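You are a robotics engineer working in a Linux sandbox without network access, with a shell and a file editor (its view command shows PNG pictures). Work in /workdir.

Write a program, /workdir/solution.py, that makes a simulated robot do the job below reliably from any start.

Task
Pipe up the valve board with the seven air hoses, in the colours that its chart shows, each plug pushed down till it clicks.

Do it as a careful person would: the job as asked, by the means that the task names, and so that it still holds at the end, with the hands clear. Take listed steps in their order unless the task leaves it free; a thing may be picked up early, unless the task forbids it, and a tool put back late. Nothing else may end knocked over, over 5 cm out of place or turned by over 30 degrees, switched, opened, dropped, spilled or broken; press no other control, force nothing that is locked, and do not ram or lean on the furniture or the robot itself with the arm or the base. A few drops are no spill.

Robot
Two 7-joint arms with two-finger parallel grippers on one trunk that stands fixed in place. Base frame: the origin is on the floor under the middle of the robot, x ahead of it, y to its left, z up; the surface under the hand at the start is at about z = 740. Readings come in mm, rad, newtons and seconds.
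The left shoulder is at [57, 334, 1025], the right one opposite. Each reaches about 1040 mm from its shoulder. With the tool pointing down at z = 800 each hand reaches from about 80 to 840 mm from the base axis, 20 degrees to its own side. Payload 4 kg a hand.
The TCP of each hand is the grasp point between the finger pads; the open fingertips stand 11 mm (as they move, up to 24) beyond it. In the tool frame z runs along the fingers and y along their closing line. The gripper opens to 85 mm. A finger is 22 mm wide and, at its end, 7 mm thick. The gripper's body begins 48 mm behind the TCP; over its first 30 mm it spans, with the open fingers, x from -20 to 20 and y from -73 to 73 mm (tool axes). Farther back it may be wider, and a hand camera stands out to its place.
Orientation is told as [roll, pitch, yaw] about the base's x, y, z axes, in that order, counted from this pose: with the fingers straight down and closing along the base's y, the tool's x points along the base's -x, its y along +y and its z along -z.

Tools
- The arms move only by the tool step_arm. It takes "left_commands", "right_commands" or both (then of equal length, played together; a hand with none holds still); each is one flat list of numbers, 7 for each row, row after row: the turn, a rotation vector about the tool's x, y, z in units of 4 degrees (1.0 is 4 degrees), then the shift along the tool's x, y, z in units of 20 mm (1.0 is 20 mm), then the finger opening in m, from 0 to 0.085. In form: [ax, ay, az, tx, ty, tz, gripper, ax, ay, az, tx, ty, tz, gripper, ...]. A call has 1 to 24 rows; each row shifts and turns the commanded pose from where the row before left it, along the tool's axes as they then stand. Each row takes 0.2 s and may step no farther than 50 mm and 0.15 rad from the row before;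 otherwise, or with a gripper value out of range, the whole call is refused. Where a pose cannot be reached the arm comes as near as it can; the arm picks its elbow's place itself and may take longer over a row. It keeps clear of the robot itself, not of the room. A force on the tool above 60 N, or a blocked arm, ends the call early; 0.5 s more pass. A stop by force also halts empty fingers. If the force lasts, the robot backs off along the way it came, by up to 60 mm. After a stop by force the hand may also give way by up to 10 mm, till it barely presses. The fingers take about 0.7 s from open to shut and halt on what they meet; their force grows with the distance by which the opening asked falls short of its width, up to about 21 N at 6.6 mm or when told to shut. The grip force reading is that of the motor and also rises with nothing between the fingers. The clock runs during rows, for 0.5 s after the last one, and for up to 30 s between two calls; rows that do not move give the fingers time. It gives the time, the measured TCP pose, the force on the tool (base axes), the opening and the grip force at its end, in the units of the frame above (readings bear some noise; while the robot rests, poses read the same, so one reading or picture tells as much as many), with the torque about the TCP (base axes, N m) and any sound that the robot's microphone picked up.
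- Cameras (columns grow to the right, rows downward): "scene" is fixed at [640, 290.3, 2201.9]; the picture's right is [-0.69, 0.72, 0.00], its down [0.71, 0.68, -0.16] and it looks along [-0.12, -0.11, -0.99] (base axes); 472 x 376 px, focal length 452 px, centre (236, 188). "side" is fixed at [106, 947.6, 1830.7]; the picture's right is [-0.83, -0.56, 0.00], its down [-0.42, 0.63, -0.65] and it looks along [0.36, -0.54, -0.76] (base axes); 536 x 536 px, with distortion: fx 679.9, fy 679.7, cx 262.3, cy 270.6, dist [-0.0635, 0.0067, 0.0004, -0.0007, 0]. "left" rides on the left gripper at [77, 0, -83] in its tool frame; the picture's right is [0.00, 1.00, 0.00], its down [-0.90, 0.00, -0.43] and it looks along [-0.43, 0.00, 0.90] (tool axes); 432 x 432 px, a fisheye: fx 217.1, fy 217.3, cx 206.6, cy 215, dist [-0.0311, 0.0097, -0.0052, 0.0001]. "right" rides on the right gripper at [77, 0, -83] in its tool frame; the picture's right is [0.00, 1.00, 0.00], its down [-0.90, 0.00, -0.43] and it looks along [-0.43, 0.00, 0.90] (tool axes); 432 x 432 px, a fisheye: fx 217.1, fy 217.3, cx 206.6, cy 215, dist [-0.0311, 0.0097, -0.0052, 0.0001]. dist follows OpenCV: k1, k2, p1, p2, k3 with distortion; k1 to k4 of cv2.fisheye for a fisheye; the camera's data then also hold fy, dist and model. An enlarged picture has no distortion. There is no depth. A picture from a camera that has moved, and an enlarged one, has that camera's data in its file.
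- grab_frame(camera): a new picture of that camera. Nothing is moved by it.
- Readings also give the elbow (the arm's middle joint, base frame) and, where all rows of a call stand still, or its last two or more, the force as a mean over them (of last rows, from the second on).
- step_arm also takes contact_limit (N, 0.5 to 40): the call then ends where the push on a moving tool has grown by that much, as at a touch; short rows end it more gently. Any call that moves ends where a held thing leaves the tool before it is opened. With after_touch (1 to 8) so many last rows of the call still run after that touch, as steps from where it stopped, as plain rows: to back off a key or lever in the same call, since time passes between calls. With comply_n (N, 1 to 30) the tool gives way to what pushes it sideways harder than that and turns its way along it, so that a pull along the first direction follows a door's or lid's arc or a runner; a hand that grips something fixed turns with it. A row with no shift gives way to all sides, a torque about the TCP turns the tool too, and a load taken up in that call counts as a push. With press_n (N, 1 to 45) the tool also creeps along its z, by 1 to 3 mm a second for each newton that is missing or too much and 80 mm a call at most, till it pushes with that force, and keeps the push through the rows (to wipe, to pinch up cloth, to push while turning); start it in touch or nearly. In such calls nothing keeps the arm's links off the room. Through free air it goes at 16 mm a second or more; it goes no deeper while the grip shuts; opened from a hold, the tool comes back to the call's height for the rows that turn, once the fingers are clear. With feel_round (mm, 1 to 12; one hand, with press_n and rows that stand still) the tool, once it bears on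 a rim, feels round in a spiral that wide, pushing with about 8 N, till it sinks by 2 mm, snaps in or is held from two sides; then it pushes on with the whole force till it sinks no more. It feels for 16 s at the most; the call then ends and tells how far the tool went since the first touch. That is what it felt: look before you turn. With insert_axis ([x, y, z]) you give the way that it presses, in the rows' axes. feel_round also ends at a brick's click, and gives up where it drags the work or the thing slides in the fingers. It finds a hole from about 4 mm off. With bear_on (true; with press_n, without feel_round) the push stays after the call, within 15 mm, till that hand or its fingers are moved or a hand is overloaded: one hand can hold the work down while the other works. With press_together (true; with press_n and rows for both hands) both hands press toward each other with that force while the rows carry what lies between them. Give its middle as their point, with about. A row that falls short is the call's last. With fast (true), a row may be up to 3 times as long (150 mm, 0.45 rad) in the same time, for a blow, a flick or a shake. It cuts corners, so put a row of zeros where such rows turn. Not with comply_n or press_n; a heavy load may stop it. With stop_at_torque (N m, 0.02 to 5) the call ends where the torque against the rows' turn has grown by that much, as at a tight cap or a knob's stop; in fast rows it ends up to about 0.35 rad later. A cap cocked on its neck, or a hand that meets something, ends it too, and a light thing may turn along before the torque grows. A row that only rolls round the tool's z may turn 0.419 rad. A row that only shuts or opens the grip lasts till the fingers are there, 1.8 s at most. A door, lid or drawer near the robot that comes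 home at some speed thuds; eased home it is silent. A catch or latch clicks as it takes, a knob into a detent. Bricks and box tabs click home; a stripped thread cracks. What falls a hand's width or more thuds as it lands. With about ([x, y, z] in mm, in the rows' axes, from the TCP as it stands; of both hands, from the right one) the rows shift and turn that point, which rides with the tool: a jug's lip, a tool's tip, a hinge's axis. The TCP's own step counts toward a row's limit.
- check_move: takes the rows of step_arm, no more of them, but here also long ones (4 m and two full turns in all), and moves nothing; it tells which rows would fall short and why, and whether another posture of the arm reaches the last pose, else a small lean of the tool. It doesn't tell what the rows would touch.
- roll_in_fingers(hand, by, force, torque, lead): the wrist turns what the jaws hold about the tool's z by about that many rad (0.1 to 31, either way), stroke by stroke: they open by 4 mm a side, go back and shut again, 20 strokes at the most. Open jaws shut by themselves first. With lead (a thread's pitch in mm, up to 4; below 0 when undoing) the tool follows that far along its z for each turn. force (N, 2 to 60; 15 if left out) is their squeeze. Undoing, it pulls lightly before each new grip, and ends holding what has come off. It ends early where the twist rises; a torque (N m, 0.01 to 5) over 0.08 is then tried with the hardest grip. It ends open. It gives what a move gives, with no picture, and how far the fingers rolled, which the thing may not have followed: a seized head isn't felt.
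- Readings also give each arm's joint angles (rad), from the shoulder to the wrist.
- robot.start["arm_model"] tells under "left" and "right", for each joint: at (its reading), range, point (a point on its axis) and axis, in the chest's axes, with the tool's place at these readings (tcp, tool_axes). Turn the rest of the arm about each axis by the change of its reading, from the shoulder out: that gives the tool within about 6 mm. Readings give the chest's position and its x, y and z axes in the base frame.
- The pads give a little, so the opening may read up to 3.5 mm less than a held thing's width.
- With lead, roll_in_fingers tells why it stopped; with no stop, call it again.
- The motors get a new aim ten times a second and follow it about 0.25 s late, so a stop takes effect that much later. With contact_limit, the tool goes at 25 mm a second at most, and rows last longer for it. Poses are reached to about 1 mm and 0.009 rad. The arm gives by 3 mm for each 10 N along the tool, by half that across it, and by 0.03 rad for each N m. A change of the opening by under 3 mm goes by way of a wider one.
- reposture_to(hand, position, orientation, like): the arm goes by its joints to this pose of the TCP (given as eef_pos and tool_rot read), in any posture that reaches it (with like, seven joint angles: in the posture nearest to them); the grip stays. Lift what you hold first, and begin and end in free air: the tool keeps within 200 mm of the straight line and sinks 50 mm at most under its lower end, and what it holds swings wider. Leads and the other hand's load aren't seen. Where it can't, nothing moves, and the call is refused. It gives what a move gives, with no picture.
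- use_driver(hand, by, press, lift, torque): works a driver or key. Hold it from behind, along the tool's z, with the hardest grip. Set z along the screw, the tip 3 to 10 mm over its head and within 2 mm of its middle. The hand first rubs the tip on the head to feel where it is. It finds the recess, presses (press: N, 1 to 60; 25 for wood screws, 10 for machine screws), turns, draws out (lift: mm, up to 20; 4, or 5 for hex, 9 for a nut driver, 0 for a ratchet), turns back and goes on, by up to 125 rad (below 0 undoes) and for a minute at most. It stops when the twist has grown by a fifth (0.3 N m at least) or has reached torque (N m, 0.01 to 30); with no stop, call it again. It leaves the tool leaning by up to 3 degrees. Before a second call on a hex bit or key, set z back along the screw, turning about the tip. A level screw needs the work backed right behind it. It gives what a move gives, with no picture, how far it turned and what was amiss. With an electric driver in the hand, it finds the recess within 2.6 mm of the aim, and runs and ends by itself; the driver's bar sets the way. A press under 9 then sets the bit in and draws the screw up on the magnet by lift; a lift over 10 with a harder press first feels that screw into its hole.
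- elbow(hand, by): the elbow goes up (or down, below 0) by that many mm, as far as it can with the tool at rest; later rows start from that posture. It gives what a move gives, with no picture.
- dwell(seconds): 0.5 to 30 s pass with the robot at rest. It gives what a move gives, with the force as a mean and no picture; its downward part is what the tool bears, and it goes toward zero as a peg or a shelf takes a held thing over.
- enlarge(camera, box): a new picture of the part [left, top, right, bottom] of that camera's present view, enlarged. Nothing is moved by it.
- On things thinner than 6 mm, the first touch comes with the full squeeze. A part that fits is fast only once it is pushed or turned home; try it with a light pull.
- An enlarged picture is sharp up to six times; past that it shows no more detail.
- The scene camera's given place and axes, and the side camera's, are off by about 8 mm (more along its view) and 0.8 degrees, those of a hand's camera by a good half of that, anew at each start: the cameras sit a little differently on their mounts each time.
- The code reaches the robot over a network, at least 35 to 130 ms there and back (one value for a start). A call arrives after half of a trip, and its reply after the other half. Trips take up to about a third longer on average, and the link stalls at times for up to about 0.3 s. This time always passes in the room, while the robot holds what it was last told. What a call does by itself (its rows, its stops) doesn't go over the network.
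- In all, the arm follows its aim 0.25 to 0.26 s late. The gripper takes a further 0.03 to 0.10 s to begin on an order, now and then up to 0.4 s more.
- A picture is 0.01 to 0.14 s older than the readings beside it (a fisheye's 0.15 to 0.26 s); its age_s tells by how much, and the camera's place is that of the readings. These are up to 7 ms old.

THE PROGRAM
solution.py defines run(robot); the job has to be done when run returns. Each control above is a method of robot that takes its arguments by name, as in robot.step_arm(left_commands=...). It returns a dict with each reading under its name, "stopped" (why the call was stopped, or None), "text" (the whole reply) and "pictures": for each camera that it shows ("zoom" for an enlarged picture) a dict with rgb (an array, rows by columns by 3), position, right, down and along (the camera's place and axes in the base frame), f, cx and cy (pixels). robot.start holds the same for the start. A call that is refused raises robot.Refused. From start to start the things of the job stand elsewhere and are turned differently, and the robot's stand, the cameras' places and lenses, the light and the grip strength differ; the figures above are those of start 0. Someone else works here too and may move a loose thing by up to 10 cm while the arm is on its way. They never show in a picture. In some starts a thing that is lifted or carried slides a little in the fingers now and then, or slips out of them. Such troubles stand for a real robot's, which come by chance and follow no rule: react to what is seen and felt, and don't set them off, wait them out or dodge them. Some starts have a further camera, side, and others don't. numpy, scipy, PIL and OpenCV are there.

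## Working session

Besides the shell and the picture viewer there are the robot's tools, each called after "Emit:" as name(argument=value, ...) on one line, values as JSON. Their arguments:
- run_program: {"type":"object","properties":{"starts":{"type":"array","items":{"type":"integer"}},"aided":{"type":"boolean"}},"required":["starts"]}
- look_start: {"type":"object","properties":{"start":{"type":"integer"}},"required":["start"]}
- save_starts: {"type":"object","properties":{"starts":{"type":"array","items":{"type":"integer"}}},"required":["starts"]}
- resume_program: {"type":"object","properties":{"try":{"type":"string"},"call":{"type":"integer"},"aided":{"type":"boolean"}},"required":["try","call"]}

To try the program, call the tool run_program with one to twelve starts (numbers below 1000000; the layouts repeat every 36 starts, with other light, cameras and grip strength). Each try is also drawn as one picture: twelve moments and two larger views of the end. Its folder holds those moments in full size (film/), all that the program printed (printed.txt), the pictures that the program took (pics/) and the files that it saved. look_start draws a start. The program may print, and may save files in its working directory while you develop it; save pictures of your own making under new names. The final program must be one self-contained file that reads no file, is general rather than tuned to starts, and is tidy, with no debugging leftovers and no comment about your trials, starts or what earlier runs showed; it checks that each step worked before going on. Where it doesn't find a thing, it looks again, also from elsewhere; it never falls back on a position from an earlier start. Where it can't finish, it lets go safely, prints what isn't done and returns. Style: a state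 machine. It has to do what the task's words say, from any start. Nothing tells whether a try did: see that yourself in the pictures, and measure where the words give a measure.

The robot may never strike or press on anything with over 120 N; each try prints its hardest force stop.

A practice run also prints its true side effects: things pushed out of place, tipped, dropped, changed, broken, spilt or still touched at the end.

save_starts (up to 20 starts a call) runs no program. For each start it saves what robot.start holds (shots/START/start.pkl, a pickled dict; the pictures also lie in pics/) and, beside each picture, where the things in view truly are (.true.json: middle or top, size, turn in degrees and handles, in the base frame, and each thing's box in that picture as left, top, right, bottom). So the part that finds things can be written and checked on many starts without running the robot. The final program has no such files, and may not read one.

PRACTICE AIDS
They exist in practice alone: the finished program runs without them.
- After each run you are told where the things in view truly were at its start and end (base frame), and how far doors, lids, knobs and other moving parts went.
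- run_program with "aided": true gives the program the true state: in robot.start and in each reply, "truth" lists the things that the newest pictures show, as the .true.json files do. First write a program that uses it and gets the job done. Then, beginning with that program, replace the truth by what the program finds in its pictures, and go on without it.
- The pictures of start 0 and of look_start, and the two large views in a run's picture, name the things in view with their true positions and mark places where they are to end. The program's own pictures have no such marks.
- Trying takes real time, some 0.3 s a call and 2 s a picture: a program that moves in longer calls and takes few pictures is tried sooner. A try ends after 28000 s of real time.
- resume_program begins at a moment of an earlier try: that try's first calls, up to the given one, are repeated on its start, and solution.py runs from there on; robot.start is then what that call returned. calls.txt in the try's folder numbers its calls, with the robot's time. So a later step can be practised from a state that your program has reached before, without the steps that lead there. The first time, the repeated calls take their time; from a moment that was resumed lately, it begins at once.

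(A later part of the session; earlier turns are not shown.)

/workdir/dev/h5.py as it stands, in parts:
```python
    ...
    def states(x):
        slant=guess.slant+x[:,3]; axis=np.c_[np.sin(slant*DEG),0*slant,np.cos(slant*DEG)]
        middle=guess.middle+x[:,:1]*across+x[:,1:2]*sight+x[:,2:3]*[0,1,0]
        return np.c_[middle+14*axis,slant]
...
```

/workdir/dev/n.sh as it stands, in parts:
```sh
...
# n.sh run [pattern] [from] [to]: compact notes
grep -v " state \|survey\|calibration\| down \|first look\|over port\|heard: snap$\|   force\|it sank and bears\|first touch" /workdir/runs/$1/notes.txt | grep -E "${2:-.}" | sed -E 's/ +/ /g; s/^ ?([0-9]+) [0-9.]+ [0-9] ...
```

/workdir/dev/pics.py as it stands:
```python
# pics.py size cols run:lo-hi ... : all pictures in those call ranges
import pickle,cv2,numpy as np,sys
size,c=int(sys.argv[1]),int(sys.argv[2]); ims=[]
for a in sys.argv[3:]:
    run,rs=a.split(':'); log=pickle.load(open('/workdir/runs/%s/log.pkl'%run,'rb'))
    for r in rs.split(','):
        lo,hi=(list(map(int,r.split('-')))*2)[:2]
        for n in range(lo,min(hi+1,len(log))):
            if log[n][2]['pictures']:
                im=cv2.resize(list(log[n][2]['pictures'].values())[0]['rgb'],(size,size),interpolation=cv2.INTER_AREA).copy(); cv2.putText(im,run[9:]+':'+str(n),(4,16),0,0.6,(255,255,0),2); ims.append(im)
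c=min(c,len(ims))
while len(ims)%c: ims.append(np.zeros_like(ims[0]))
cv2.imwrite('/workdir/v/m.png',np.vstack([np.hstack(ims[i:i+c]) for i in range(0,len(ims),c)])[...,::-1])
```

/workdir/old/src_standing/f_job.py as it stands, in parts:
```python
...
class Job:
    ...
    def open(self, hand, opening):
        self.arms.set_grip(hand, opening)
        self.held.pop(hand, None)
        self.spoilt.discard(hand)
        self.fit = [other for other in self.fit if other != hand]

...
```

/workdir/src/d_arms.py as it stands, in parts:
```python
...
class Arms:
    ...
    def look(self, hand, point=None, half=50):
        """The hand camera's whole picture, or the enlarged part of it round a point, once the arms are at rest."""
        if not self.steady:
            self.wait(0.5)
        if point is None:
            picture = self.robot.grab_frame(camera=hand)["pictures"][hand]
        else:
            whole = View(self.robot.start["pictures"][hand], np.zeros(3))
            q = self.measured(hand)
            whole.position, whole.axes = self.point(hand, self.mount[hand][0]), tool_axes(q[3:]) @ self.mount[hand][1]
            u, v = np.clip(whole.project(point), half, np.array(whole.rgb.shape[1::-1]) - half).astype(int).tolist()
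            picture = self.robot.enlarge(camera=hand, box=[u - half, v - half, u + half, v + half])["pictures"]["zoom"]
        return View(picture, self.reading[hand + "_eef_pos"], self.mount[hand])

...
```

View /workdir/runs/032_start26/film.png

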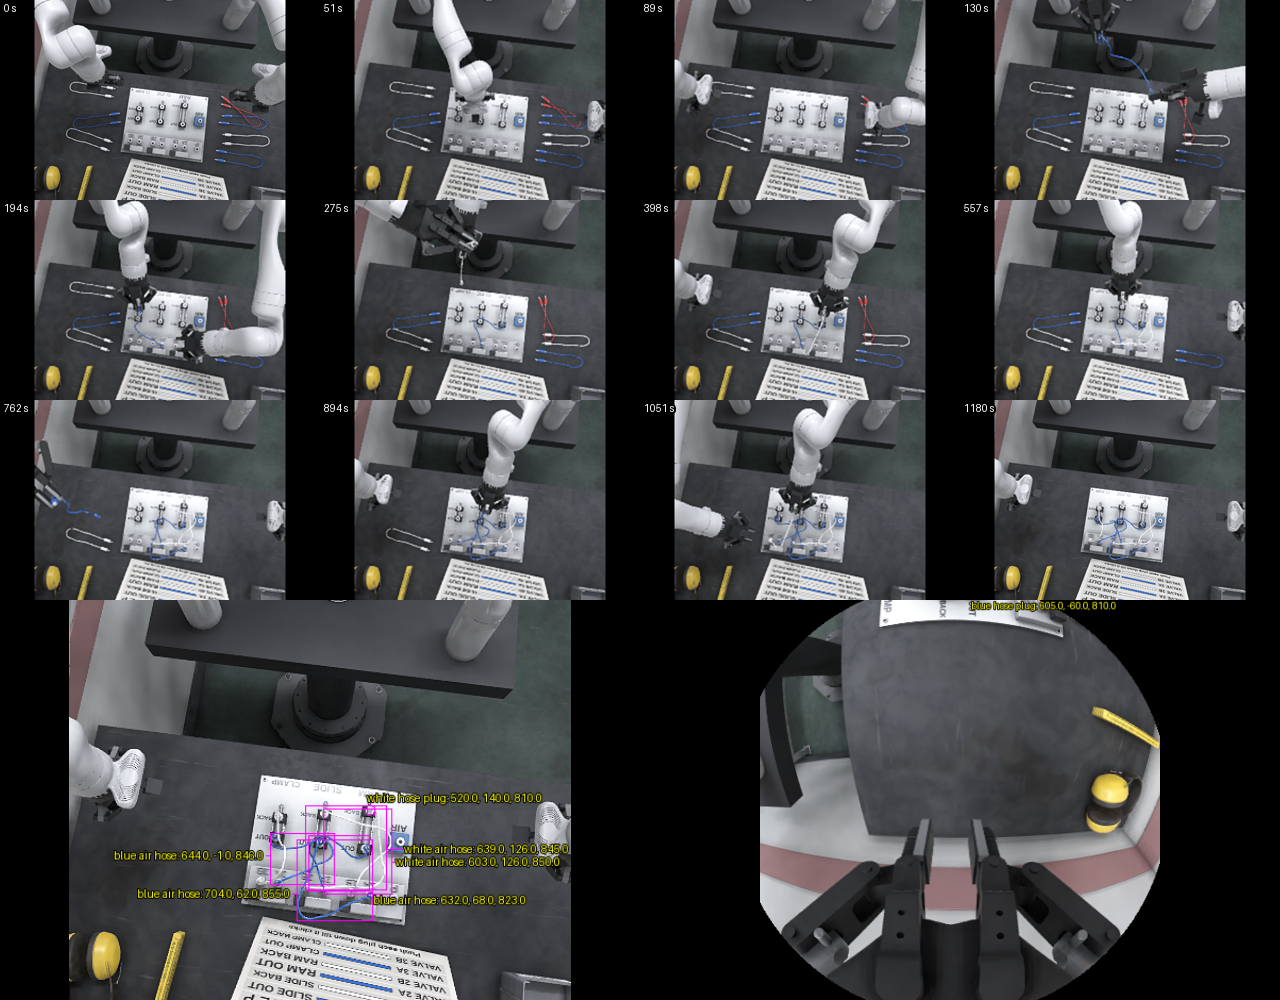

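```bash
cd /workdir; sed -n 126,152p runs/032_start26/notes.txt | sed -E 's/ +/ /g' | cut -c1-170; python3 dev/pics.py 360 4 032_start26:30-30,262-266,280-300; cat src/c_runs.py
```

```text
260 431.3 714 state find_plug
265 433.4 721 survey left {1: 112.0, -1: 150.0} [('white', 2, 'UU'), ('blue', 2, ''), ('red', 2, 'OO'), ('white', 1, '')]
265 433.4 721 way 21 1B <white [622.5 339.9 746.5] az-90 dip0 s0.97> left 0.04
265 433.4 721 state pick
268 438.5 723 first look <white [622.5 340.4 748.9] az-88 dip-5 s0.95>
271 441.2 726 second look <white [622.8 340.5 748.4] az-87 dip-4 s0.92>
275 445.2 731 down [622. 354.8 766.4 0. 0. 93.2] [ 0.1 -0.6 -0.7 0.1 0. 0.1] [-0.1 -0.5 0.2] False
277 448.2 737 state decide
277 448.2 737 state hang
280 454.8 755 state take
293 468.2 790 motion 65
297 471.5 799 expected <white [485. 30. 945.] az-180 dip90 s0.00>
297 471.5 799 taker sees <white [496.4 30.1 942.5] az-57 dip87 s0.67>
297 471.5 799 state grip_hanging
304 480.4 820 in hand right expected <white [ 8.7 -0. 32.5] az0 dip-58 sl32 s0.00>
304 480.4 820 in hand right taken <white [ 8.3 0.1 32.5] az0 dip-59 sl31 s0.70>
305 481.8 823 state decide
305 481.8 823 state change_places
309 494.0 860 state take
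311 497.2 869 >> heard: thud
312 498.3 871 >> heard: thud, thud
322 506.3 889 motion 429
325 508.4 892 motion 7
329 511.7 898 expected <white [485. 30. 945.] az-180 dip90 s0.00>
329 511.7 898 taker sees <white [458.9 50.1 942.3] az-6 dip85 s0.61>
329 511.7 898 state grip_hanging
336 520.4 909 in hand left expected <white [ 9. -0. 33.] az-0 dip-58 sl32 s0.00>


class Hose:
    """A loose hose as it lies: its plugs and its middle line from tip to tip."""

    def __init__(self, plugs, line):
        self.plugs = plugs
        self.colour = plugs[0].colour
        self.line = line
        self.weave = []  # where along the line it crosses another hose, whether it is the lower one there, and that hose

    def tangle(self, plug):
        """How often the hose changes between over and under another one, if it is lifted by a plug."""
        weave = sorted(self.weave, key=lambda crossing: crossing[0], reverse=plug is not self.plugs[0])
        under = [False] + [lower for _, lower, _ in weave]
        return sum(a != b for a, b in zip(under, under[1:]))

    def extra_tangle(self, plug):
        """How much more tangled the lift by a plug is than the best one for this hose or one that it crosses."""
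        hoses = [self] + [other for _, _, other in self.weave]
        return self.tangle(plug) ** 2 - min(hose.tangle(end) for hose in hoses for end in hose.plugs) ** 2


def ridge(view, tint, points, ways):
    """How much a tint shows a hose that runs through points in level directions."""
    across = np.cross(UP, ways)
    spots = np.array([points + along * ways + aside * across for along in (-1.5, 1.5) for aside in (0, -4.5, 4.5)])
    middle, left, right = view.sample(tint, view.project(spots)).reshape(2, 3, -1).mean(axis=0)
    return np.clip(middle - 0.7 * np.minimum(left, right) - 0.3 * np.maximum(left, right), -0.1, 0.4)


def trace_hose(view, tint, plug, others):
    """Follows the hose from a lying plug; gives its middle line, and the plug at its far end or None."""
    step, bends = 5.0, np.arange(-27, 27.1, 4.5) * DEG
    start = np.r_[plug.at(-BODY_LENGTH - FERRULE_LENGTH)[:2], TABLE_Z + 4]
    lines, angles, scores = start[None, None], np.array([azimuth(-plug.axis) * DEG]), np.zeros(1)
    ends = [(-np.inf, None, None)]
    for count in range(int(HOSE_LENGTH / step) + 3):
        parents, turned = np.repeat(np.arange(len(angles)), len(bends)), np.tile(bends, len(angles))
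        angles = angles[parents] + turned
        ways = np.c_[np.cos(angles), np.sin(angles), np.zeros(len(angles))]
        points = lines[parents, -1] + step * ways
        scores = scores[parents] + ridge(view, tint, points - step / 2 * ways, ways) - 0.5 * turned ** 2
        order = np.argsort(-scores)
        cells = np.round(np.c_[points[order, :2] / 1.5, angles[order] / (7 * DEG)]) @ [1e6, 1e3, 1]
        kept = order[np.sort(np.unique(cells, return_index=True)[1])[:500]]
        lines, angles, scores = np.concatenate([lines[parents[kept]], points[kept, None]], axis=1), angles[kept], scores[kept]
        for other in others if count * step > HOSE_LENGTH - 35 else ():
            misses = np.linalg.norm((lines[:, -1] - other.at(-BODY_LENGTH - FERRULE_LENGTH))[:, :2], axis=1)
            for i in np.flatnonzero((misses < 5) & (ways[kept] @ other.axis > 0.8))[:1]:
                ends.append((scores[i] / count, lines[i], other))
    score, line, other = max(ends, key=lambda end: end[0])
    return (line, other) if score > 0.6 * scores[0] / count else (lines[0], None)


def find_hoses(view, plugs):
    """Pairs lying plugs by the hoses between them."""
    tints = {colour: likeness(view.rgb, colour) for colour in COLOURS}
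    plugs, hoses = sorted(plugs, key=lambda plug: -plug.score), []
    stations = np.arange(TIP_LENGTH, -BODY_LENGTH - 5, -5)
    while plugs:
        plug = plugs.pop(0)
        line, mate = trace_hose(view, tints[plug.colour], plug, [other for other in plugs if other.colour == plug.colour])
        line = [*map(plug.at, stations), *line]
        if mate:
            plugs.remove(mate)
            line += map(mate.at, stations[::-1])
        hoses.append(Hose([plug, mate] if mate else [plug], np.array(line)))
    return hoses


def crossings(a, b):
    """The places along two lines, as pairs of indices, where they cross."""
    one, other = np.diff(a.line, axis=0)[:, None], np.diff(b.line, axis=0)[None]
    offset = b.line[None, :-1] - a.line[:-1, None]
    area = np.cross(one, other)[..., 2] + 1e-9
    s, t = np.cross(offset, other)[..., 2] / area, np.cross(offset, one)[..., 2] / area
    return np.argwhere((s >= 0) & (s < 1) & (t >= 0) & (t < 1))


def unbroken(view, hose, index):
    """Near a place along a hose: the least share of its colour that shows, which is small where another lies on it."""
    first = max(index - 2, 0)
    part = hose.line[first:index + 4]
    steps = np.arange(0, len(part) - 1, 0.1)
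    points = np.column_stack([np.interp(steps, range(len(part)), column) for column in part.T])
    across = unit(np.cross(UP, np.gradient(points, axis=0)))
    tint = cv2.GaussianBlur(likeness(view.rgb, hose.colour), (0, 0), 1.5)
    strip = view.sample(tint, view.project(points + np.arange(-4, 4.1, 0.5)[:, None, None] * across))
    best = strip[:, 0]
    for column in strip.T[1:]:
        best = np.minimum(np.maximum(np.maximum(np.r_[best[1:], 0], np.r_[0, best[:-1]]), best), column)
    return float(best.max() / max(np.median(strip.max(axis=0)), 0.1))
```

View /workdir/v/m.png

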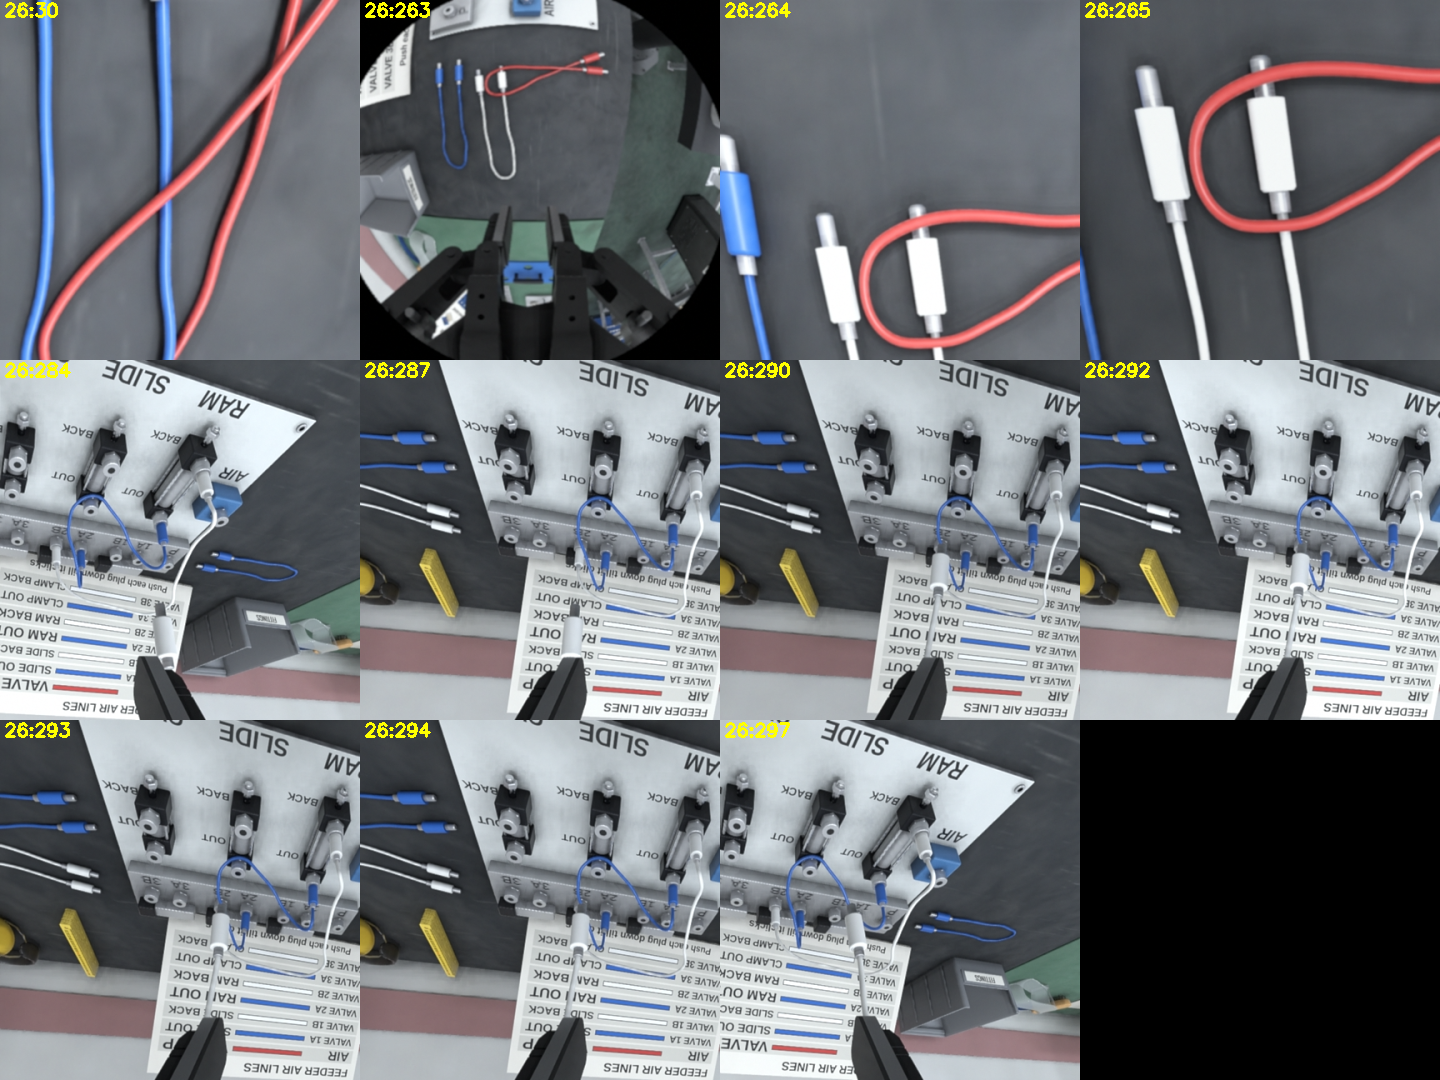

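```bash
cd /workdir; cat > dev/f1.py <<'E'
import pickle,sys,numpy as np
np.set_printoptions(precision=2,suppress=True)
for run in sys.argv[1:]:
    log=pickle.load(open('/workdir/runs/%s/log.pkl'%run,'rb')); S=pickle.load(open('/workdir/runs/%s/states.pkl'%run,'rb'))
    for (n0,name,blob),(n1,_,_) in zip(S,S[1:]):
        if name not in('pick','take'): continue
        d=pickle.loads(blob)['d']; h=d['hand'] if name=='pick' else list(d['held'])[0]
        F=[log[n][2][h+'_wrist_force'][2] for n in range(n0+1,n1+1) if log[n][0]=='dwell']
        if name=='pick': print('\n',n0,h[0],end=' ')
        print(name,np.round(np.mean(F),2),'±%.2f'%np.std(F),end=' | ')
E
python3 dev/f1.py 032_start26 032_start0
```

```text
 30 l pick 0.45 ±0.25 | take -0.38 ±0.48 | take 0.18 ±0.61 | 
 132 r pick 0.1 ±0.40 | take -0.28 ±0.45 | take -0.4 ±0.52 | 
 265 l pick 0.15 ±0.05 | take -0.44 ±0.21 | take -0.42 ±0.30 | 
 367 l pick -0.8 ±0.60 | take -0.17 ±0.38 | take -0.15 ±0.44 | 
 481 r pick -0.35 ±0.05 | take -0.35 ±0.31 | take -0.42 ±0.49 | 
 608 r pick 0.0 ±0.30 | take -0.44 ±0.37 | take 0.02 ±0.63 | 
 29 l pick 0.2 ±0.10 | take -0.16 ±0.53 | take 0.15 ±0.41 | 
 136 r pick -0.25 ±0.05 | take -0.59 ±0.41 | take -0.03 ±0.36 | 
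 245 l pick -0.45 ±0.45 | take -0.24 ±0.43 | take -0.08 ±0.32 | 
 347 l pick -0.1 ±0.20 | take -0.21 ±0.44 | take -0.47 ±0.65 | 
 478 r pick 0.05 ±0.35 | take -0.64 ±0.79 | take -0.34 ±0.74 | 
 593 l pick 0.0 ±0.40 | take -0.36 ±0.31 | take -0.1 ±0.30 | 
 706 r pick 0.6 ±0.30 | take -0.63 ±0.34 | take -0.28 ±0.32 | 
```

```bash
cd /workdir; cat > dev/tm.py <<'E'
import sys,collections,re
T=collections.Counter();C=collections.Counter()
for run in sys.argv[1:]:
    L=[l.split() for l in open('/workdir/runs/%s/notes.txt'%run) if ' state ' in l]
    for a,b in zip(L,L[1:]): T[a[4]]+=float(b[1])-float(a[1]); C[a[4]]+=1
n=len(sys.argv)-1
for k,v in T.most_common(): print('%-18s %6.0f s/run %5.1f each %4.1f/run'%(k,v/n,v/C[k],C[k]/n))
E
python3 dev/tm.py $(cd runs; ls -d 032*); for s in 1 7 28; do echo == $s; grep -B6 -A4 TROUB runs/032_start$s/notes.txt | grep -v "state d\|state rec" | sed -E 's/ +/ /g' | cut -c1-170; done
```

```text
take                  341 s/run  24.8 each 13.8/run
release               229 s/run  16.7 each 13.8/run
enter                 139 s/run  10.1 each 13.8/run
grip_hanging          136 s/run   9.9 each 13.8/run
pick                  109 s/run  15.0 each  7.2/run
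change_places          85 s/run  12.3 each  6.9/run
calibrate              55 s/run  54.9 each  1.0/run
bring_to_valve         51 s/run   7.4 each  6.9/run
hang                   46 s/run   6.7 each  6.9/run
bring_to_cylinder      38 s/run   5.6 each  6.9/run
find_plug              30 s/run   3.4 each  8.9/run
push_home              20 s/run   1.5 each 13.8/run
locate_board           11 s/run  10.9 each  1.0/run
spread                  6 s/run  15.4 each  0.4/run
recover                 1 s/run   0.5 each  1.9/run
decide                  0 s/run   0.0 each 38.5/run
skip_line               0 s/run   0.0 each  0.1/run
== 1
857 1241.2 1916 state push_home
858 1242.6 1918 >> heard: snap
858 1242.6 1918 force right [-0.3, -11.3, 17.7]
858 1242.6 1918 pushed AIR 0 [ 0.7 1. -1.2] heard: snap [ -0.3 -11.3 17.7]
858 1242.6 1918 state release
859 1243.4 1920 force right [-0.3, -13.4, 7.9]
862 1246.0 1925 TROUBLE a hand was stopped on its way: stopped in row 2 (right hand): the force on the tool changed by as much as was asked; the commanded pose now lies o
863 1247.4 1927 state find_plug
867 1254.9 1934 survey right {1: 104.0, -1: 150.0} [('white', 2, '')]
== 7
528 769.0 1253 survey left {1: 72.0, -1: 150.0} [('white', 2, 'OO'), ('blue', 2, ''), ('red', 2, 'UU'), ('white', 1, '')]
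528 769.0 1253 way 24 1B <white [512. 326.7 746.5] az30 dip-0 s1.00> left 0.21
528 769.0 1253 state pick
532 780.5 1260 first look <white [511.9 326.5 747.3] az30 dip-2 s0.93>
535 783.2 1262 second look <white [511.7 326.5 747.4] az30 dip-2 s0.93>
539 787.2 1266 down [499.5 319.4 765.4 0. 0. 209.7] [-0.2 0.2 10.9 -0.3 0.2 0.1] [-0.4 -0.1 0.7] True
539 787.2 1266 TROUBLE a finger has come down on something
540 788.6 1267 state find_plug
546 797.0 1277 survey left {1: 74.0, -1: 150.0} [('white', 2, 'OO'), ('blue', 2, ''), ('red', 2, 'UU')]
--
559 823.8 1308 survey left {1: 72.0, -1: 150.0} [('white', 2, 'OO'), ('blue', 2, ''), ('red', 1, ''), ('red', 1, 'UU')]
559 823.8 1308 way 63 1B <white [447. 320. 746.5] az20 dip-0 s0.91> left 0.32
559 823.8 1308 state pick
563 836.1 1316 first look <white [446.6 319.2 746.9] az16 dip14 s0.94>
566 839.1 1319 second look <white [447.1 319.2 746.5] az19 dip4 s0.86>
570 842.9 1323 down [433.6 314.4 764.8 0. 0. 199.3] [-0.5 -0.5 11.9 0. 0.3 0.3] [-0.7 0. 1.8] True
570 842.9 1323 TROUBLE a finger has come down on something
571 844.3 1325 state find_plug
579 853.9 1341 survey left {1: 72.0, -1: 150.0} [('white', 2, 'OOOO'), ('blue', 2, ''), ('white', 1, ''), ('red', 2, 'UUUU')]
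== 28
257 396.6 662 survey left {1: 150.0, -1: 76.0} [('white', 2, 'OO'), ('blue', 2, 'UU'), ('red', 2, '')]
257 396.6 662 way 14 1B <white [573.8 285. 746.5] az-110 dip0 s1.02> left 0.18
257 396.6 662 state pick
260 401.5 665 first look <white [573.8 282.6 748.5] az-108 dip-4 s0.88>
263 404.3 668 second look <white [573.7 282.4 748.9] az-107 dip-5 s0.88>
265 406.6 670 down [577.9 296.2 766.9 0. 0. 73. ] [ 1.2 0.5 9.2 -0.1 0. -0.2] [ 0.6 -0.3 0.4] True
265 406.6 670 TROUBLE a finger has come down on something
266 408.1 672 state find_plug
272 413.5 681 survey left {1: 150.0, -1: 76.0} [('white', 2, 'OO'), ('blue', 2, 'UU'), ('red', 2, '')]
--
734 1089.8 1713 state push_home
735 1091.2 1715 >> heard: snap
735 1091.2 1715 force right [3.0, -10.3, 24.3]
735 1091.2 1715 pushed AIR 0 [ 0.2 -0.1 -0.2] heard: snap [ 3. -10.3 24.3]
735 1091.2 1715 state release
736 1092.0 1716 force right [3.3, -9.5, 7.4]
739 1094.8 1719 TROUBLE a hand was stopped on its way: stopped in row 3 (right hand): the force on the tool changed by as much as was asked; the commanded pose now lies o
740 1096.4 1721 state find_plug
744 1102.8 1727 survey right {1: 150.0, -1: 76.0} [('white', 2, '')]
```

```bash
cd /workdir; for s in 7 28 1 18 2; do echo == $s; grep "survey left\| way \|heard: [^s]\|TROUB\| spread [0-9]" runs/032_start$s/notes.txt | grep -v "right 0.0$" | sed -E "s/ +/ /g; s/^ ?([0-9]+) [0-9.]+ [0-9]+/\1/; s/\{.*\}//; s/[',]//g" | cut -c1-110 ; done; cat > dev/sv.py <<'E'
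# sv.py cols run:lo-hi[:hand] ... : the whole survey pictures (cropped to the table side)
import pickle,cv2,numpy as np,sys
c=int(sys.argv[1]); ims=[]
for a in sys.argv[2:]:
    run,r=a.split(':'); log=pickle.load(open('/workdir/runs/%s/log.pkl'%run,'rb')); lo,hi=map(int,r.split('-'))
    for n in range(max(lo,25),min(hi+1,len(log))):
        if log[n][0]=='grab_frame' and log[n][1]['camera']=='left':
            im=cv2.resize(log[n][2]['pictures']['left']['rgb'][20:240,70:350],None,fx=1.25,fy=1.25,interpolation=cv2.INTER_CUBIC).copy(); cv2.putText(im,run[9:]+':'+str(n),(4,16),0,0.6,(255,255,0),2); ims.append(im)
while len(ims)%c: ims.append(np.zeros_like(ims[0]))
cv2.imwrite('/workdir/v/m.png',np.vstack([np.hstack(ims[i:i+c]) for i in range(0,len(ims),c)])[...,::-1])
E
python3 dev/sv.py 4 032_start7:0-700 032_start28:0-450 032_start1:0-450
```

```text
== 7
32 survey left  [(white 2 OUUO) (blue 2 UUOO) (blue 2 ) (red 2 ) (white 1 )]
32 way -40 2A <blue [445.5 312.5 746.5] az-110 dip0 s0.82> left 0.0
44 refused left [ 450.3 325.7 1412.9 0. 55. 130. ] it found no way there; nothing moved
298 survey left  [(white 1 ) (white 1 OO) (blue 2 O) (red 2 UU) (white 1 ) (white 1 U)]
412 survey left  [(white 1 ) (white 1 ) (blue 2 ) (red 2 ) (white 1 ) (white 1 )]
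528 survey left  [(white 2 OO) (blue 2 ) (red 2 UU) (white 1 )]
528 way 24 1B <white [512. 326.7 746.5] az30 dip-0 s1.00> left 0.21
539 TROUBLE a finger has come down on something
546 survey left  [(white 2 OO) (blue 2 ) (red 2 UU)]
546 way 60 1B <white [510.8 298.7 746.5] az0 dip-0 s0.86> left 0.33
546 spread 58.33 [446.8 293.1 764.8 0. 0. 192. ] [-69.6 2. 0. ]
559 survey left  [(white 2 OO) (blue 2 ) (red 1 ) (red 1 UU)]
559 way 63 1B <white [447. 320. 746.5] az20 dip-0 s0.91> left 0.32
570 TROUBLE a finger has come down on something
579 survey left  [(white 2 OOOO) (blue 2 ) (white 1 ) (red 2 UUUU)]
579 way 100 1B <white [443.3 295.7 746.5] az0 dip-0 s0.90> left 0.44
579 spread 126.36 [383.1 292.8 764.8 0. 0. 182. ] [-59.2 2.3 0. ]
598 survey left  [(white 1 OOOO) (white 1 OOOO) (blue 2 ) (red 2 UUUUUUUU)]
601 way 156 1B <white [414.8 309.2 746.5] az0 dip-0 s0.89> left 0.07
711 survey left  [(blue 2 ) (red 2 )]
711 way 0 1A <blue [604.8 337.2 746.5] az-90 dip0 s0.74> left 0.0
723 refused left [ 604.2 350.8 1412.7 0. 55. 145. ] it found no way there; nothing moved
826 survey left  [(red 2 ) (white 1 )]
826 way 80 P <red [351.6 293. 746.5] az-70 dip0 s0.69> left 0.08
== 28
32 survey left  [(white 2 OUOU) (blue 2 UOUO) (blue 2 ) (red 2 ) (white 1 )]
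32 way -40 2A <blue [471.8 282. 746.5] az-110 dip0 s0.80> left 0.0
160 refused right [ 608.7 -290.8 1411.7 0. 55. -130. ] it found no way there; nothing moved
257 survey left  [(white 2 OO) (blue 2 UU) (red 2 )]
257 way 14 1B <white [573.8 285. 746.5] az-110 dip0 s1.02> left 0.18
265 TROUBLE a finger has come down on something
272 survey left  [(white 2 OO) (blue 2 UU) (red 2 )]
272 way 77 1B <white [557.6 272.1 746.5] az-90 dip0 s0.92> left 0.39
272 spread 28.0 [559. 335. 764.8 0. 0. 88. ] [ 2. 70. 0.]
284 survey left  [(white 2 OO) (blue 2 UU) (red 2 ) (white 1 )]
284 way -40 1B <white [557.6 338.1 746.5] az-90 dip0 s1.07> left 0.0
296 refused left [ 558. 351.5 1412.6 0. 55. 130. ] it found no way there; nothing moved
412 survey left  [(blue 2 ) (red 2 )]
412 way 0 1A <blue [701.9 277.5 746.5] az-70 dip0 s0.85> left 0.0
636 survey left  [(red 2 )]
636 way 9 P <red [422.3 247.5 746.5] az-110 dip0 s0.71> left 0.0
739 TROUBLE a hand was stopped on its way: stopped in row 3 (right hand): the force on the tool changed by as 
== 1
30 survey left  [(white 2 UO) (blue 2 ) (blue 2 OU) (red 2 )]
30 way -11 2A <blue [776.1 347.4 746.5] az-70 dip0 s0.64> left 0.0
40 refused left [ 710.9 361.9 1411.7 0. 55. 160. ] it found no way there; nothing moved
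302 survey left  [(white 2 ) (blue 2 ) (red 2 )]
302 way 17 1B <white [678.7 343.7 746.5] az-160 dip0 s0.92> left 0.0
315 refused left [ 692.5 348.3 1411.3 0. 55. 160. ] it found no way there; nothing moved
440 survey left  [(blue 2 ) (red 2 )]
440 way 0 1A <blue [643.8 327. 746.5] az-90 dip0 s0.69> left 0.0
452 refused left [ 644.5 342.1 1412.3 0. 55. 145. ] it found no way there; nothing moved
740 survey left  [(red 2 )]
740 way 2 P <red [559.3 360.2 746.5] az-80 dip0 s0.66> left 0.0
862 TROUBLE a hand was stopped on its way: stopped in row 2 (right hand): the force on the tool changed by as 
== 18
34 survey left  [(white 2 UUUUUU) (blue 2 ) (blue 2 OO) (red 2 ) (blue 1 OO) (blue 1 OO)]
34 way -40 2A <blue [564.6 304.5 746.5] az-100 dip0 s0.80> left 0.0
46 refused left [ 567.1 318.5 1411.7 0. 55. 130. ] it found no way there; nothing moved
264 survey left  [(white 2 ) (blue 2 ) (red 2 )]
264 way 0 1B <white [664.6 299.8 746.5] az-90 dip0 s1.08> left 0.0
391 survey left  [(blue 2 ) (red 2 )]
391 way 0 1A <blue [694.6 308.8 746.5] az-90 dip0 s0.84> left 0.0
510 refused right [ 615.6 -174.9 1411. 0. 55. -130. ] it found no way there; nothing moved
607 survey left  [(red 2 )]
607 way 1 P <red [491.6 316.6 746.5] az-60 dip0 s0.67> left 0.0
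== 2
30 survey left  [(white 2 ) (blue 2 UO) (blue 2 ) (red 2 UO)]
30 way -40 2A <blue [514.2 287.5 746.5] az-90 dip0 s0.70> left 0.0
245 survey left  [(white 2 UU) (blue 2 ) (red 2 OO)]
245 way 10 1B <white [654.6 304.3 746.5] az-80 dip0 s0.94> left 0.0
370 survey left  [(blue 2 ) (red 2 )]
370 way 1 1A <blue [710.4 349.9 746.5] az-110 dip0 s0.76> left 0.0
382 refused left [ 664.3 361.5 1411.6 0. 55. 160. ] it found no way there; nothing moved
597 survey left  [(red 2 )]
597 way 28 P <red [420.9 267.6 746.5] az-170 dip0 s0.54> left 0.0
611 refused left [ 436.2 268. 1412.9 0. 55. 115. ] it found no way there; nothing moved
724 survey left  []
```

View /workdir/v/m.png

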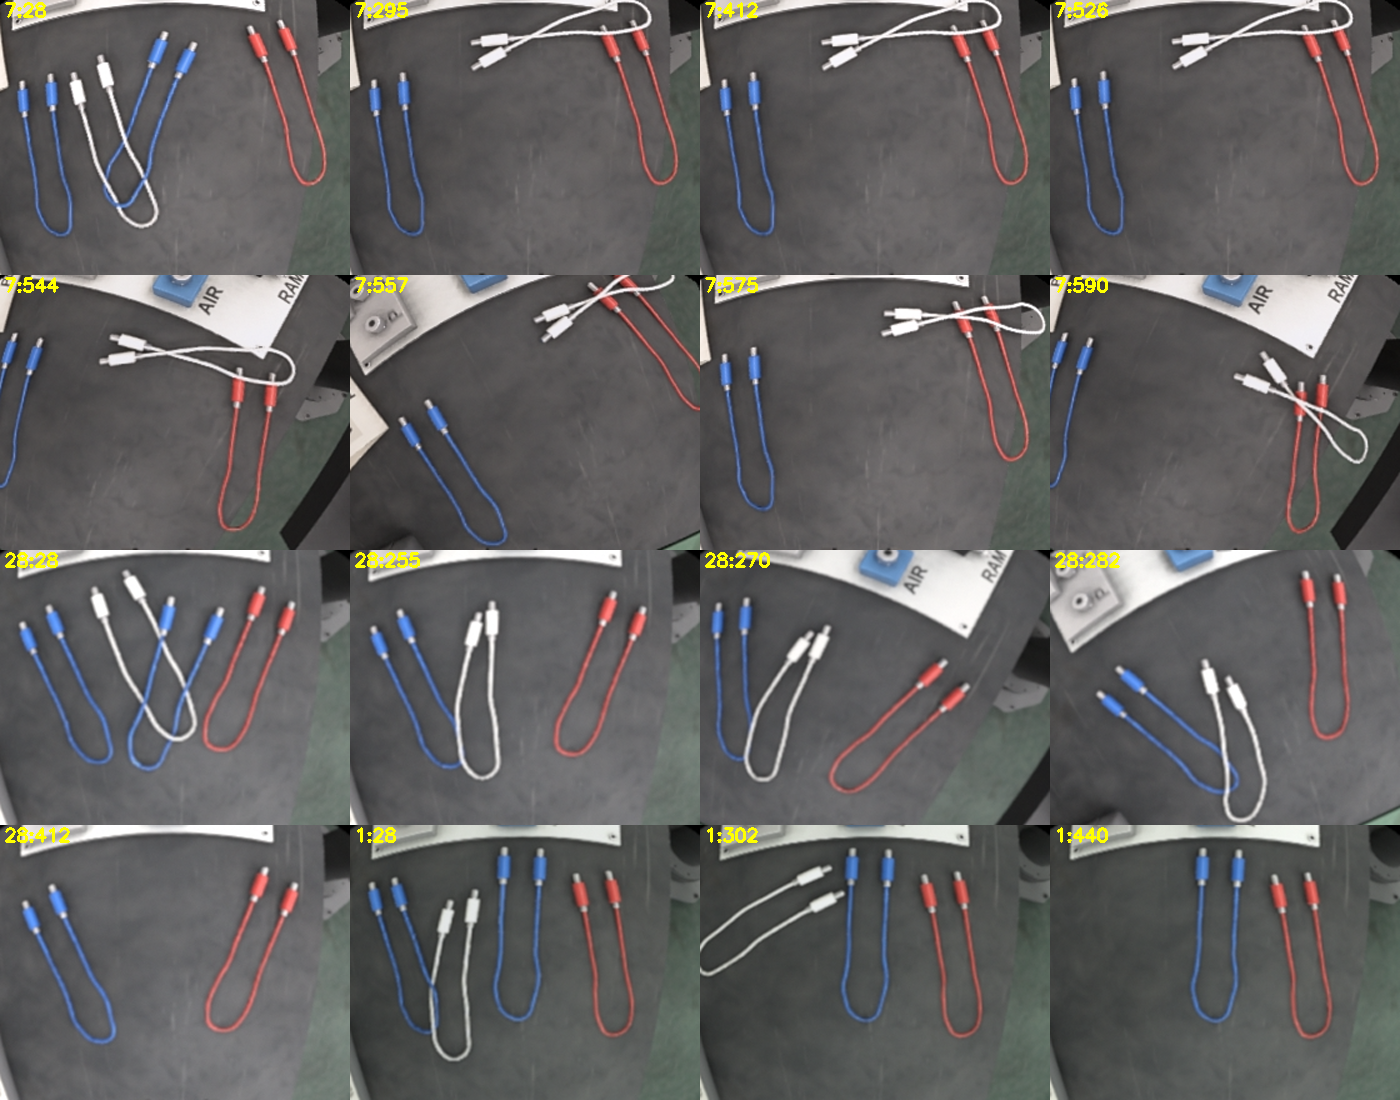

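```bash
cd /workdir; for s in 0 1 2 7 18 25 28; do grep -h "cylinder AIR\|entered AIR\|pushed AIR" runs/032_start$s/notes.txt | sed -E "s/ +/ /g; s/^ ?([0-9]+) [0-9.]+ [0-9]+//" | tr '\n' ';'; echo; done; python3 - <<'E'
import re,glob,collections,numpy as np
D=collections.defaultdict(list); n=0; felt=0; tilt=0
for f in glob.glob('/workdir/runs/032*/notes.txt'):
    for l in open(f):
        m=re.search(r'pushed (.*?) (-?\d+) \[(.*?)\](.*)\[(.*?)\]',l)
        if m:
            n+=1; tilt+=m.group(2)!='0'
            if 'snap' in m.group(4): D[m.group(1)].append(np.r_[np.array(m.group(3).split(),float),np.array(m.group(5).split(),float)])
        felt+=' felt ' in l
np.set_printoptions(precision=1,suppress=True)
print(n,'tilted',tilt,'felt',felt)
for k,v in D.items(): print('%-11s'%k,np.mean(v,0),np.abs(v).max(0))
E
python3 - <<'E'
import pickle
for run,lo in(('032_start1',857),('032_start28',734)):
    log=pickle.load(open('/workdir/runs/%s/log.pkl'%run,'rb'))
    for n in range(lo,lo+7):
        r=log[n][2]
        if 'right_eef_pos' in r: print(n,log[n][0],r['right_eef_pos'],r['right_wrist_force'],r['right_wrist_torque'],r['right_opening'])
E
```

```text
 cylinder AIR 20 0; entered AIR [ 0.1 0. 11.4] [-0.8 -1.2 0.6] True; pushed AIR 0 [ 2.5 1. -0.4] heard: snap [-3.4 -3.5 20.6];
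 cylinder AIR 20 0; entered AIR [-0.4 -0.5 9.9] [-0.5 0.8 0.2] True; pushed AIR 0 [ 0.7 1. -1.2] heard: snap [ -0.3 -11.3 17.7];
 cylinder AIR 20 0; entered AIR [-0.4 -0.6 8.8] [ 0.8 0.4 -1.4] True; pushed AIR 0 [-2.9 -1.6 0.9] heard: snap [-1.2 -0.5 14.3];
 cylinder AIR 20 0; entered AIR [ 0.2 -0.3 10. ] [ 0.2 1.1 -1.2] True; pushed AIR 0 [ 0.6 0. -0. ] heard: snap [ 0.3 -1.7 16.7];
 cylinder AIR 10 0; entered AIR [-0.2 -0.5 9.7] [-1.3 -1.5 -1.3] True; pushed AIR 0 [ 0.1 -0.5 -0.2] heard: snap [-2.1 -4.2 14. ];
 cylinder AIR 0 0; entered AIR [-0.5 -0.5 7.8] [ 0.1 0.2 -3.3] True; pushed AIR 0 [-0.7 -0.5 0.2] heard: snap [ 0.2 -0.4 18. ];
 cylinder AIR 10 0; entered AIR [ 0.1 -0.4 8.5] [ 0.2 0.3 -0.5] True; pushed AIR 0 [ 0.2 -0.1 -0.2] heard: snap [ 3. -10.3 24.3];
110 tilted 0 felt 71
2A          [ 0.1  0.1 -0.7 -1.9  0.9 17.7] [ 0.4  0.8  4.4  4.9  4.3 21.2]
RAM OUT     [-1.   0.1 -0.3  1.2 -3.  19.7] [ 4.5  0.4  0.6  6.  11.1 25.2]
2B          [ 0.1  0.3 -0.5 -1.  -1.2 16.2] [ 0.5  1.7  1.3  2.2  2.8 27.2]
RAM BACK    [-0.8 -0.1 -0.4  0.9 -0.1  2.9] [ 2.7  0.5  1.   2.2  1.1 22.6]
1B          [-0.1  0.4 -0.1 -1.4  1.  17.7] [ 0.8  0.9  0.5  4.   3.  21.5]
SLIDE BACK  [-0.1  0.2 -1.2 -1.1 -1.6 16.2] [ 2.7  0.6  4.1  9.   5.3 25.1]
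1A          [-0.1  0.2 -0.2 -0.7  0.4 16. ] [ 0.4  0.9  0.5  4.4  1.6 21.7]
SLIDE OUT   [-0.8 -0.1 -1.8  0.5 -2.6 15.6] [ 2.5  0.4  7.9  5.   6.2 21.4]
3A          [ 0.   0.1 -0.3 -2.5 -1.6 16.8] [ 0.7  1.   0.6 10.6  4.8 23.3]
CLAMP OUT   [-1.   0.  -0.2 -1.9  1.5 18.4] [ 3.5  0.7  0.4  4.   4.  22.4]
P           [-0.2  0.3 -0.3 -0.8  0.4 17.6] [ 0.5  0.9  0.7  1.8  1.4 20. ]
AIR         [ 0.1 -0.1 -0.1 -0.5 -4.6 17.9] [ 2.9  1.6  1.2  3.4 11.3 24.3]
3B          [-0.1 -0.5 -0.4 -0.6 -0.8 19.5] [ 0.5  1.7  0.8  2.1  3.7 23.5]
CLAMP BACK  [-0.4  0.   0.  -1.6  1.3 18. ] [ 1.   0.5  0.8  3.2  2.1 21.2]
857 step_arm [618.3, 262.8, 831.3] [0.3, -11.8, 7.9] [-0.44, -0.07, -0.17] 12.6
858 step_arm [619.0, 262.8, 826.6] [-0.3, -11.3, 17.7] [-0.33, -0.18, -0.15] 13.2
859 step_arm [619.2, 262.8, 826.6] [-0.3, -13.4, 7.9] [-0.35, -0.03, -0.12] 13.2
861 step_arm [619.3, 262.5, 826.8] [-0.2, 0.5, -0.6] [-0.03, 0.01, 0.01] 23.8
862 step_arm [613.0, 266.4, 825.9] [-0.4, -1.1, -0.2] [-0.01, 0.03, 0.04] 23.9
863 step_arm [584.0, 256.3, 867.7] [-0.9, 0.6, -0.3] [-0.02, 0.02, 0.02] 23.5
734 step_arm [519.6, 164.3, 832.0] [4.5, -8.5, 7.9] [-0.37, -0.26, -0.08] 12.8
735 step_arm [519.5, 163.7, 827.9] [3.0, -10.3, 24.3] [-0.36, -0.24, -0.13] 12.8
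736 step_arm [519.4, 163.7, 828.0] [3.3, -9.5, 7.4] [-0.36, -0.13, -0.11] 12.8
738 step_arm [519.5, 163.6, 828.1] [0.0, 0.4, 0.2] [-0.03, -0.04, 0.01] 24.4
739 step_arm [508.6, 169.0, 830.1] [-0.5, -2.6, 0.9] [-0.05, -0.04, -0.09] 24.9
740 step_arm [482.1, 165.7, 871.4] [0.0, -0.6, -1.0] [0.0, 0.02, 0.01] 24.5
```

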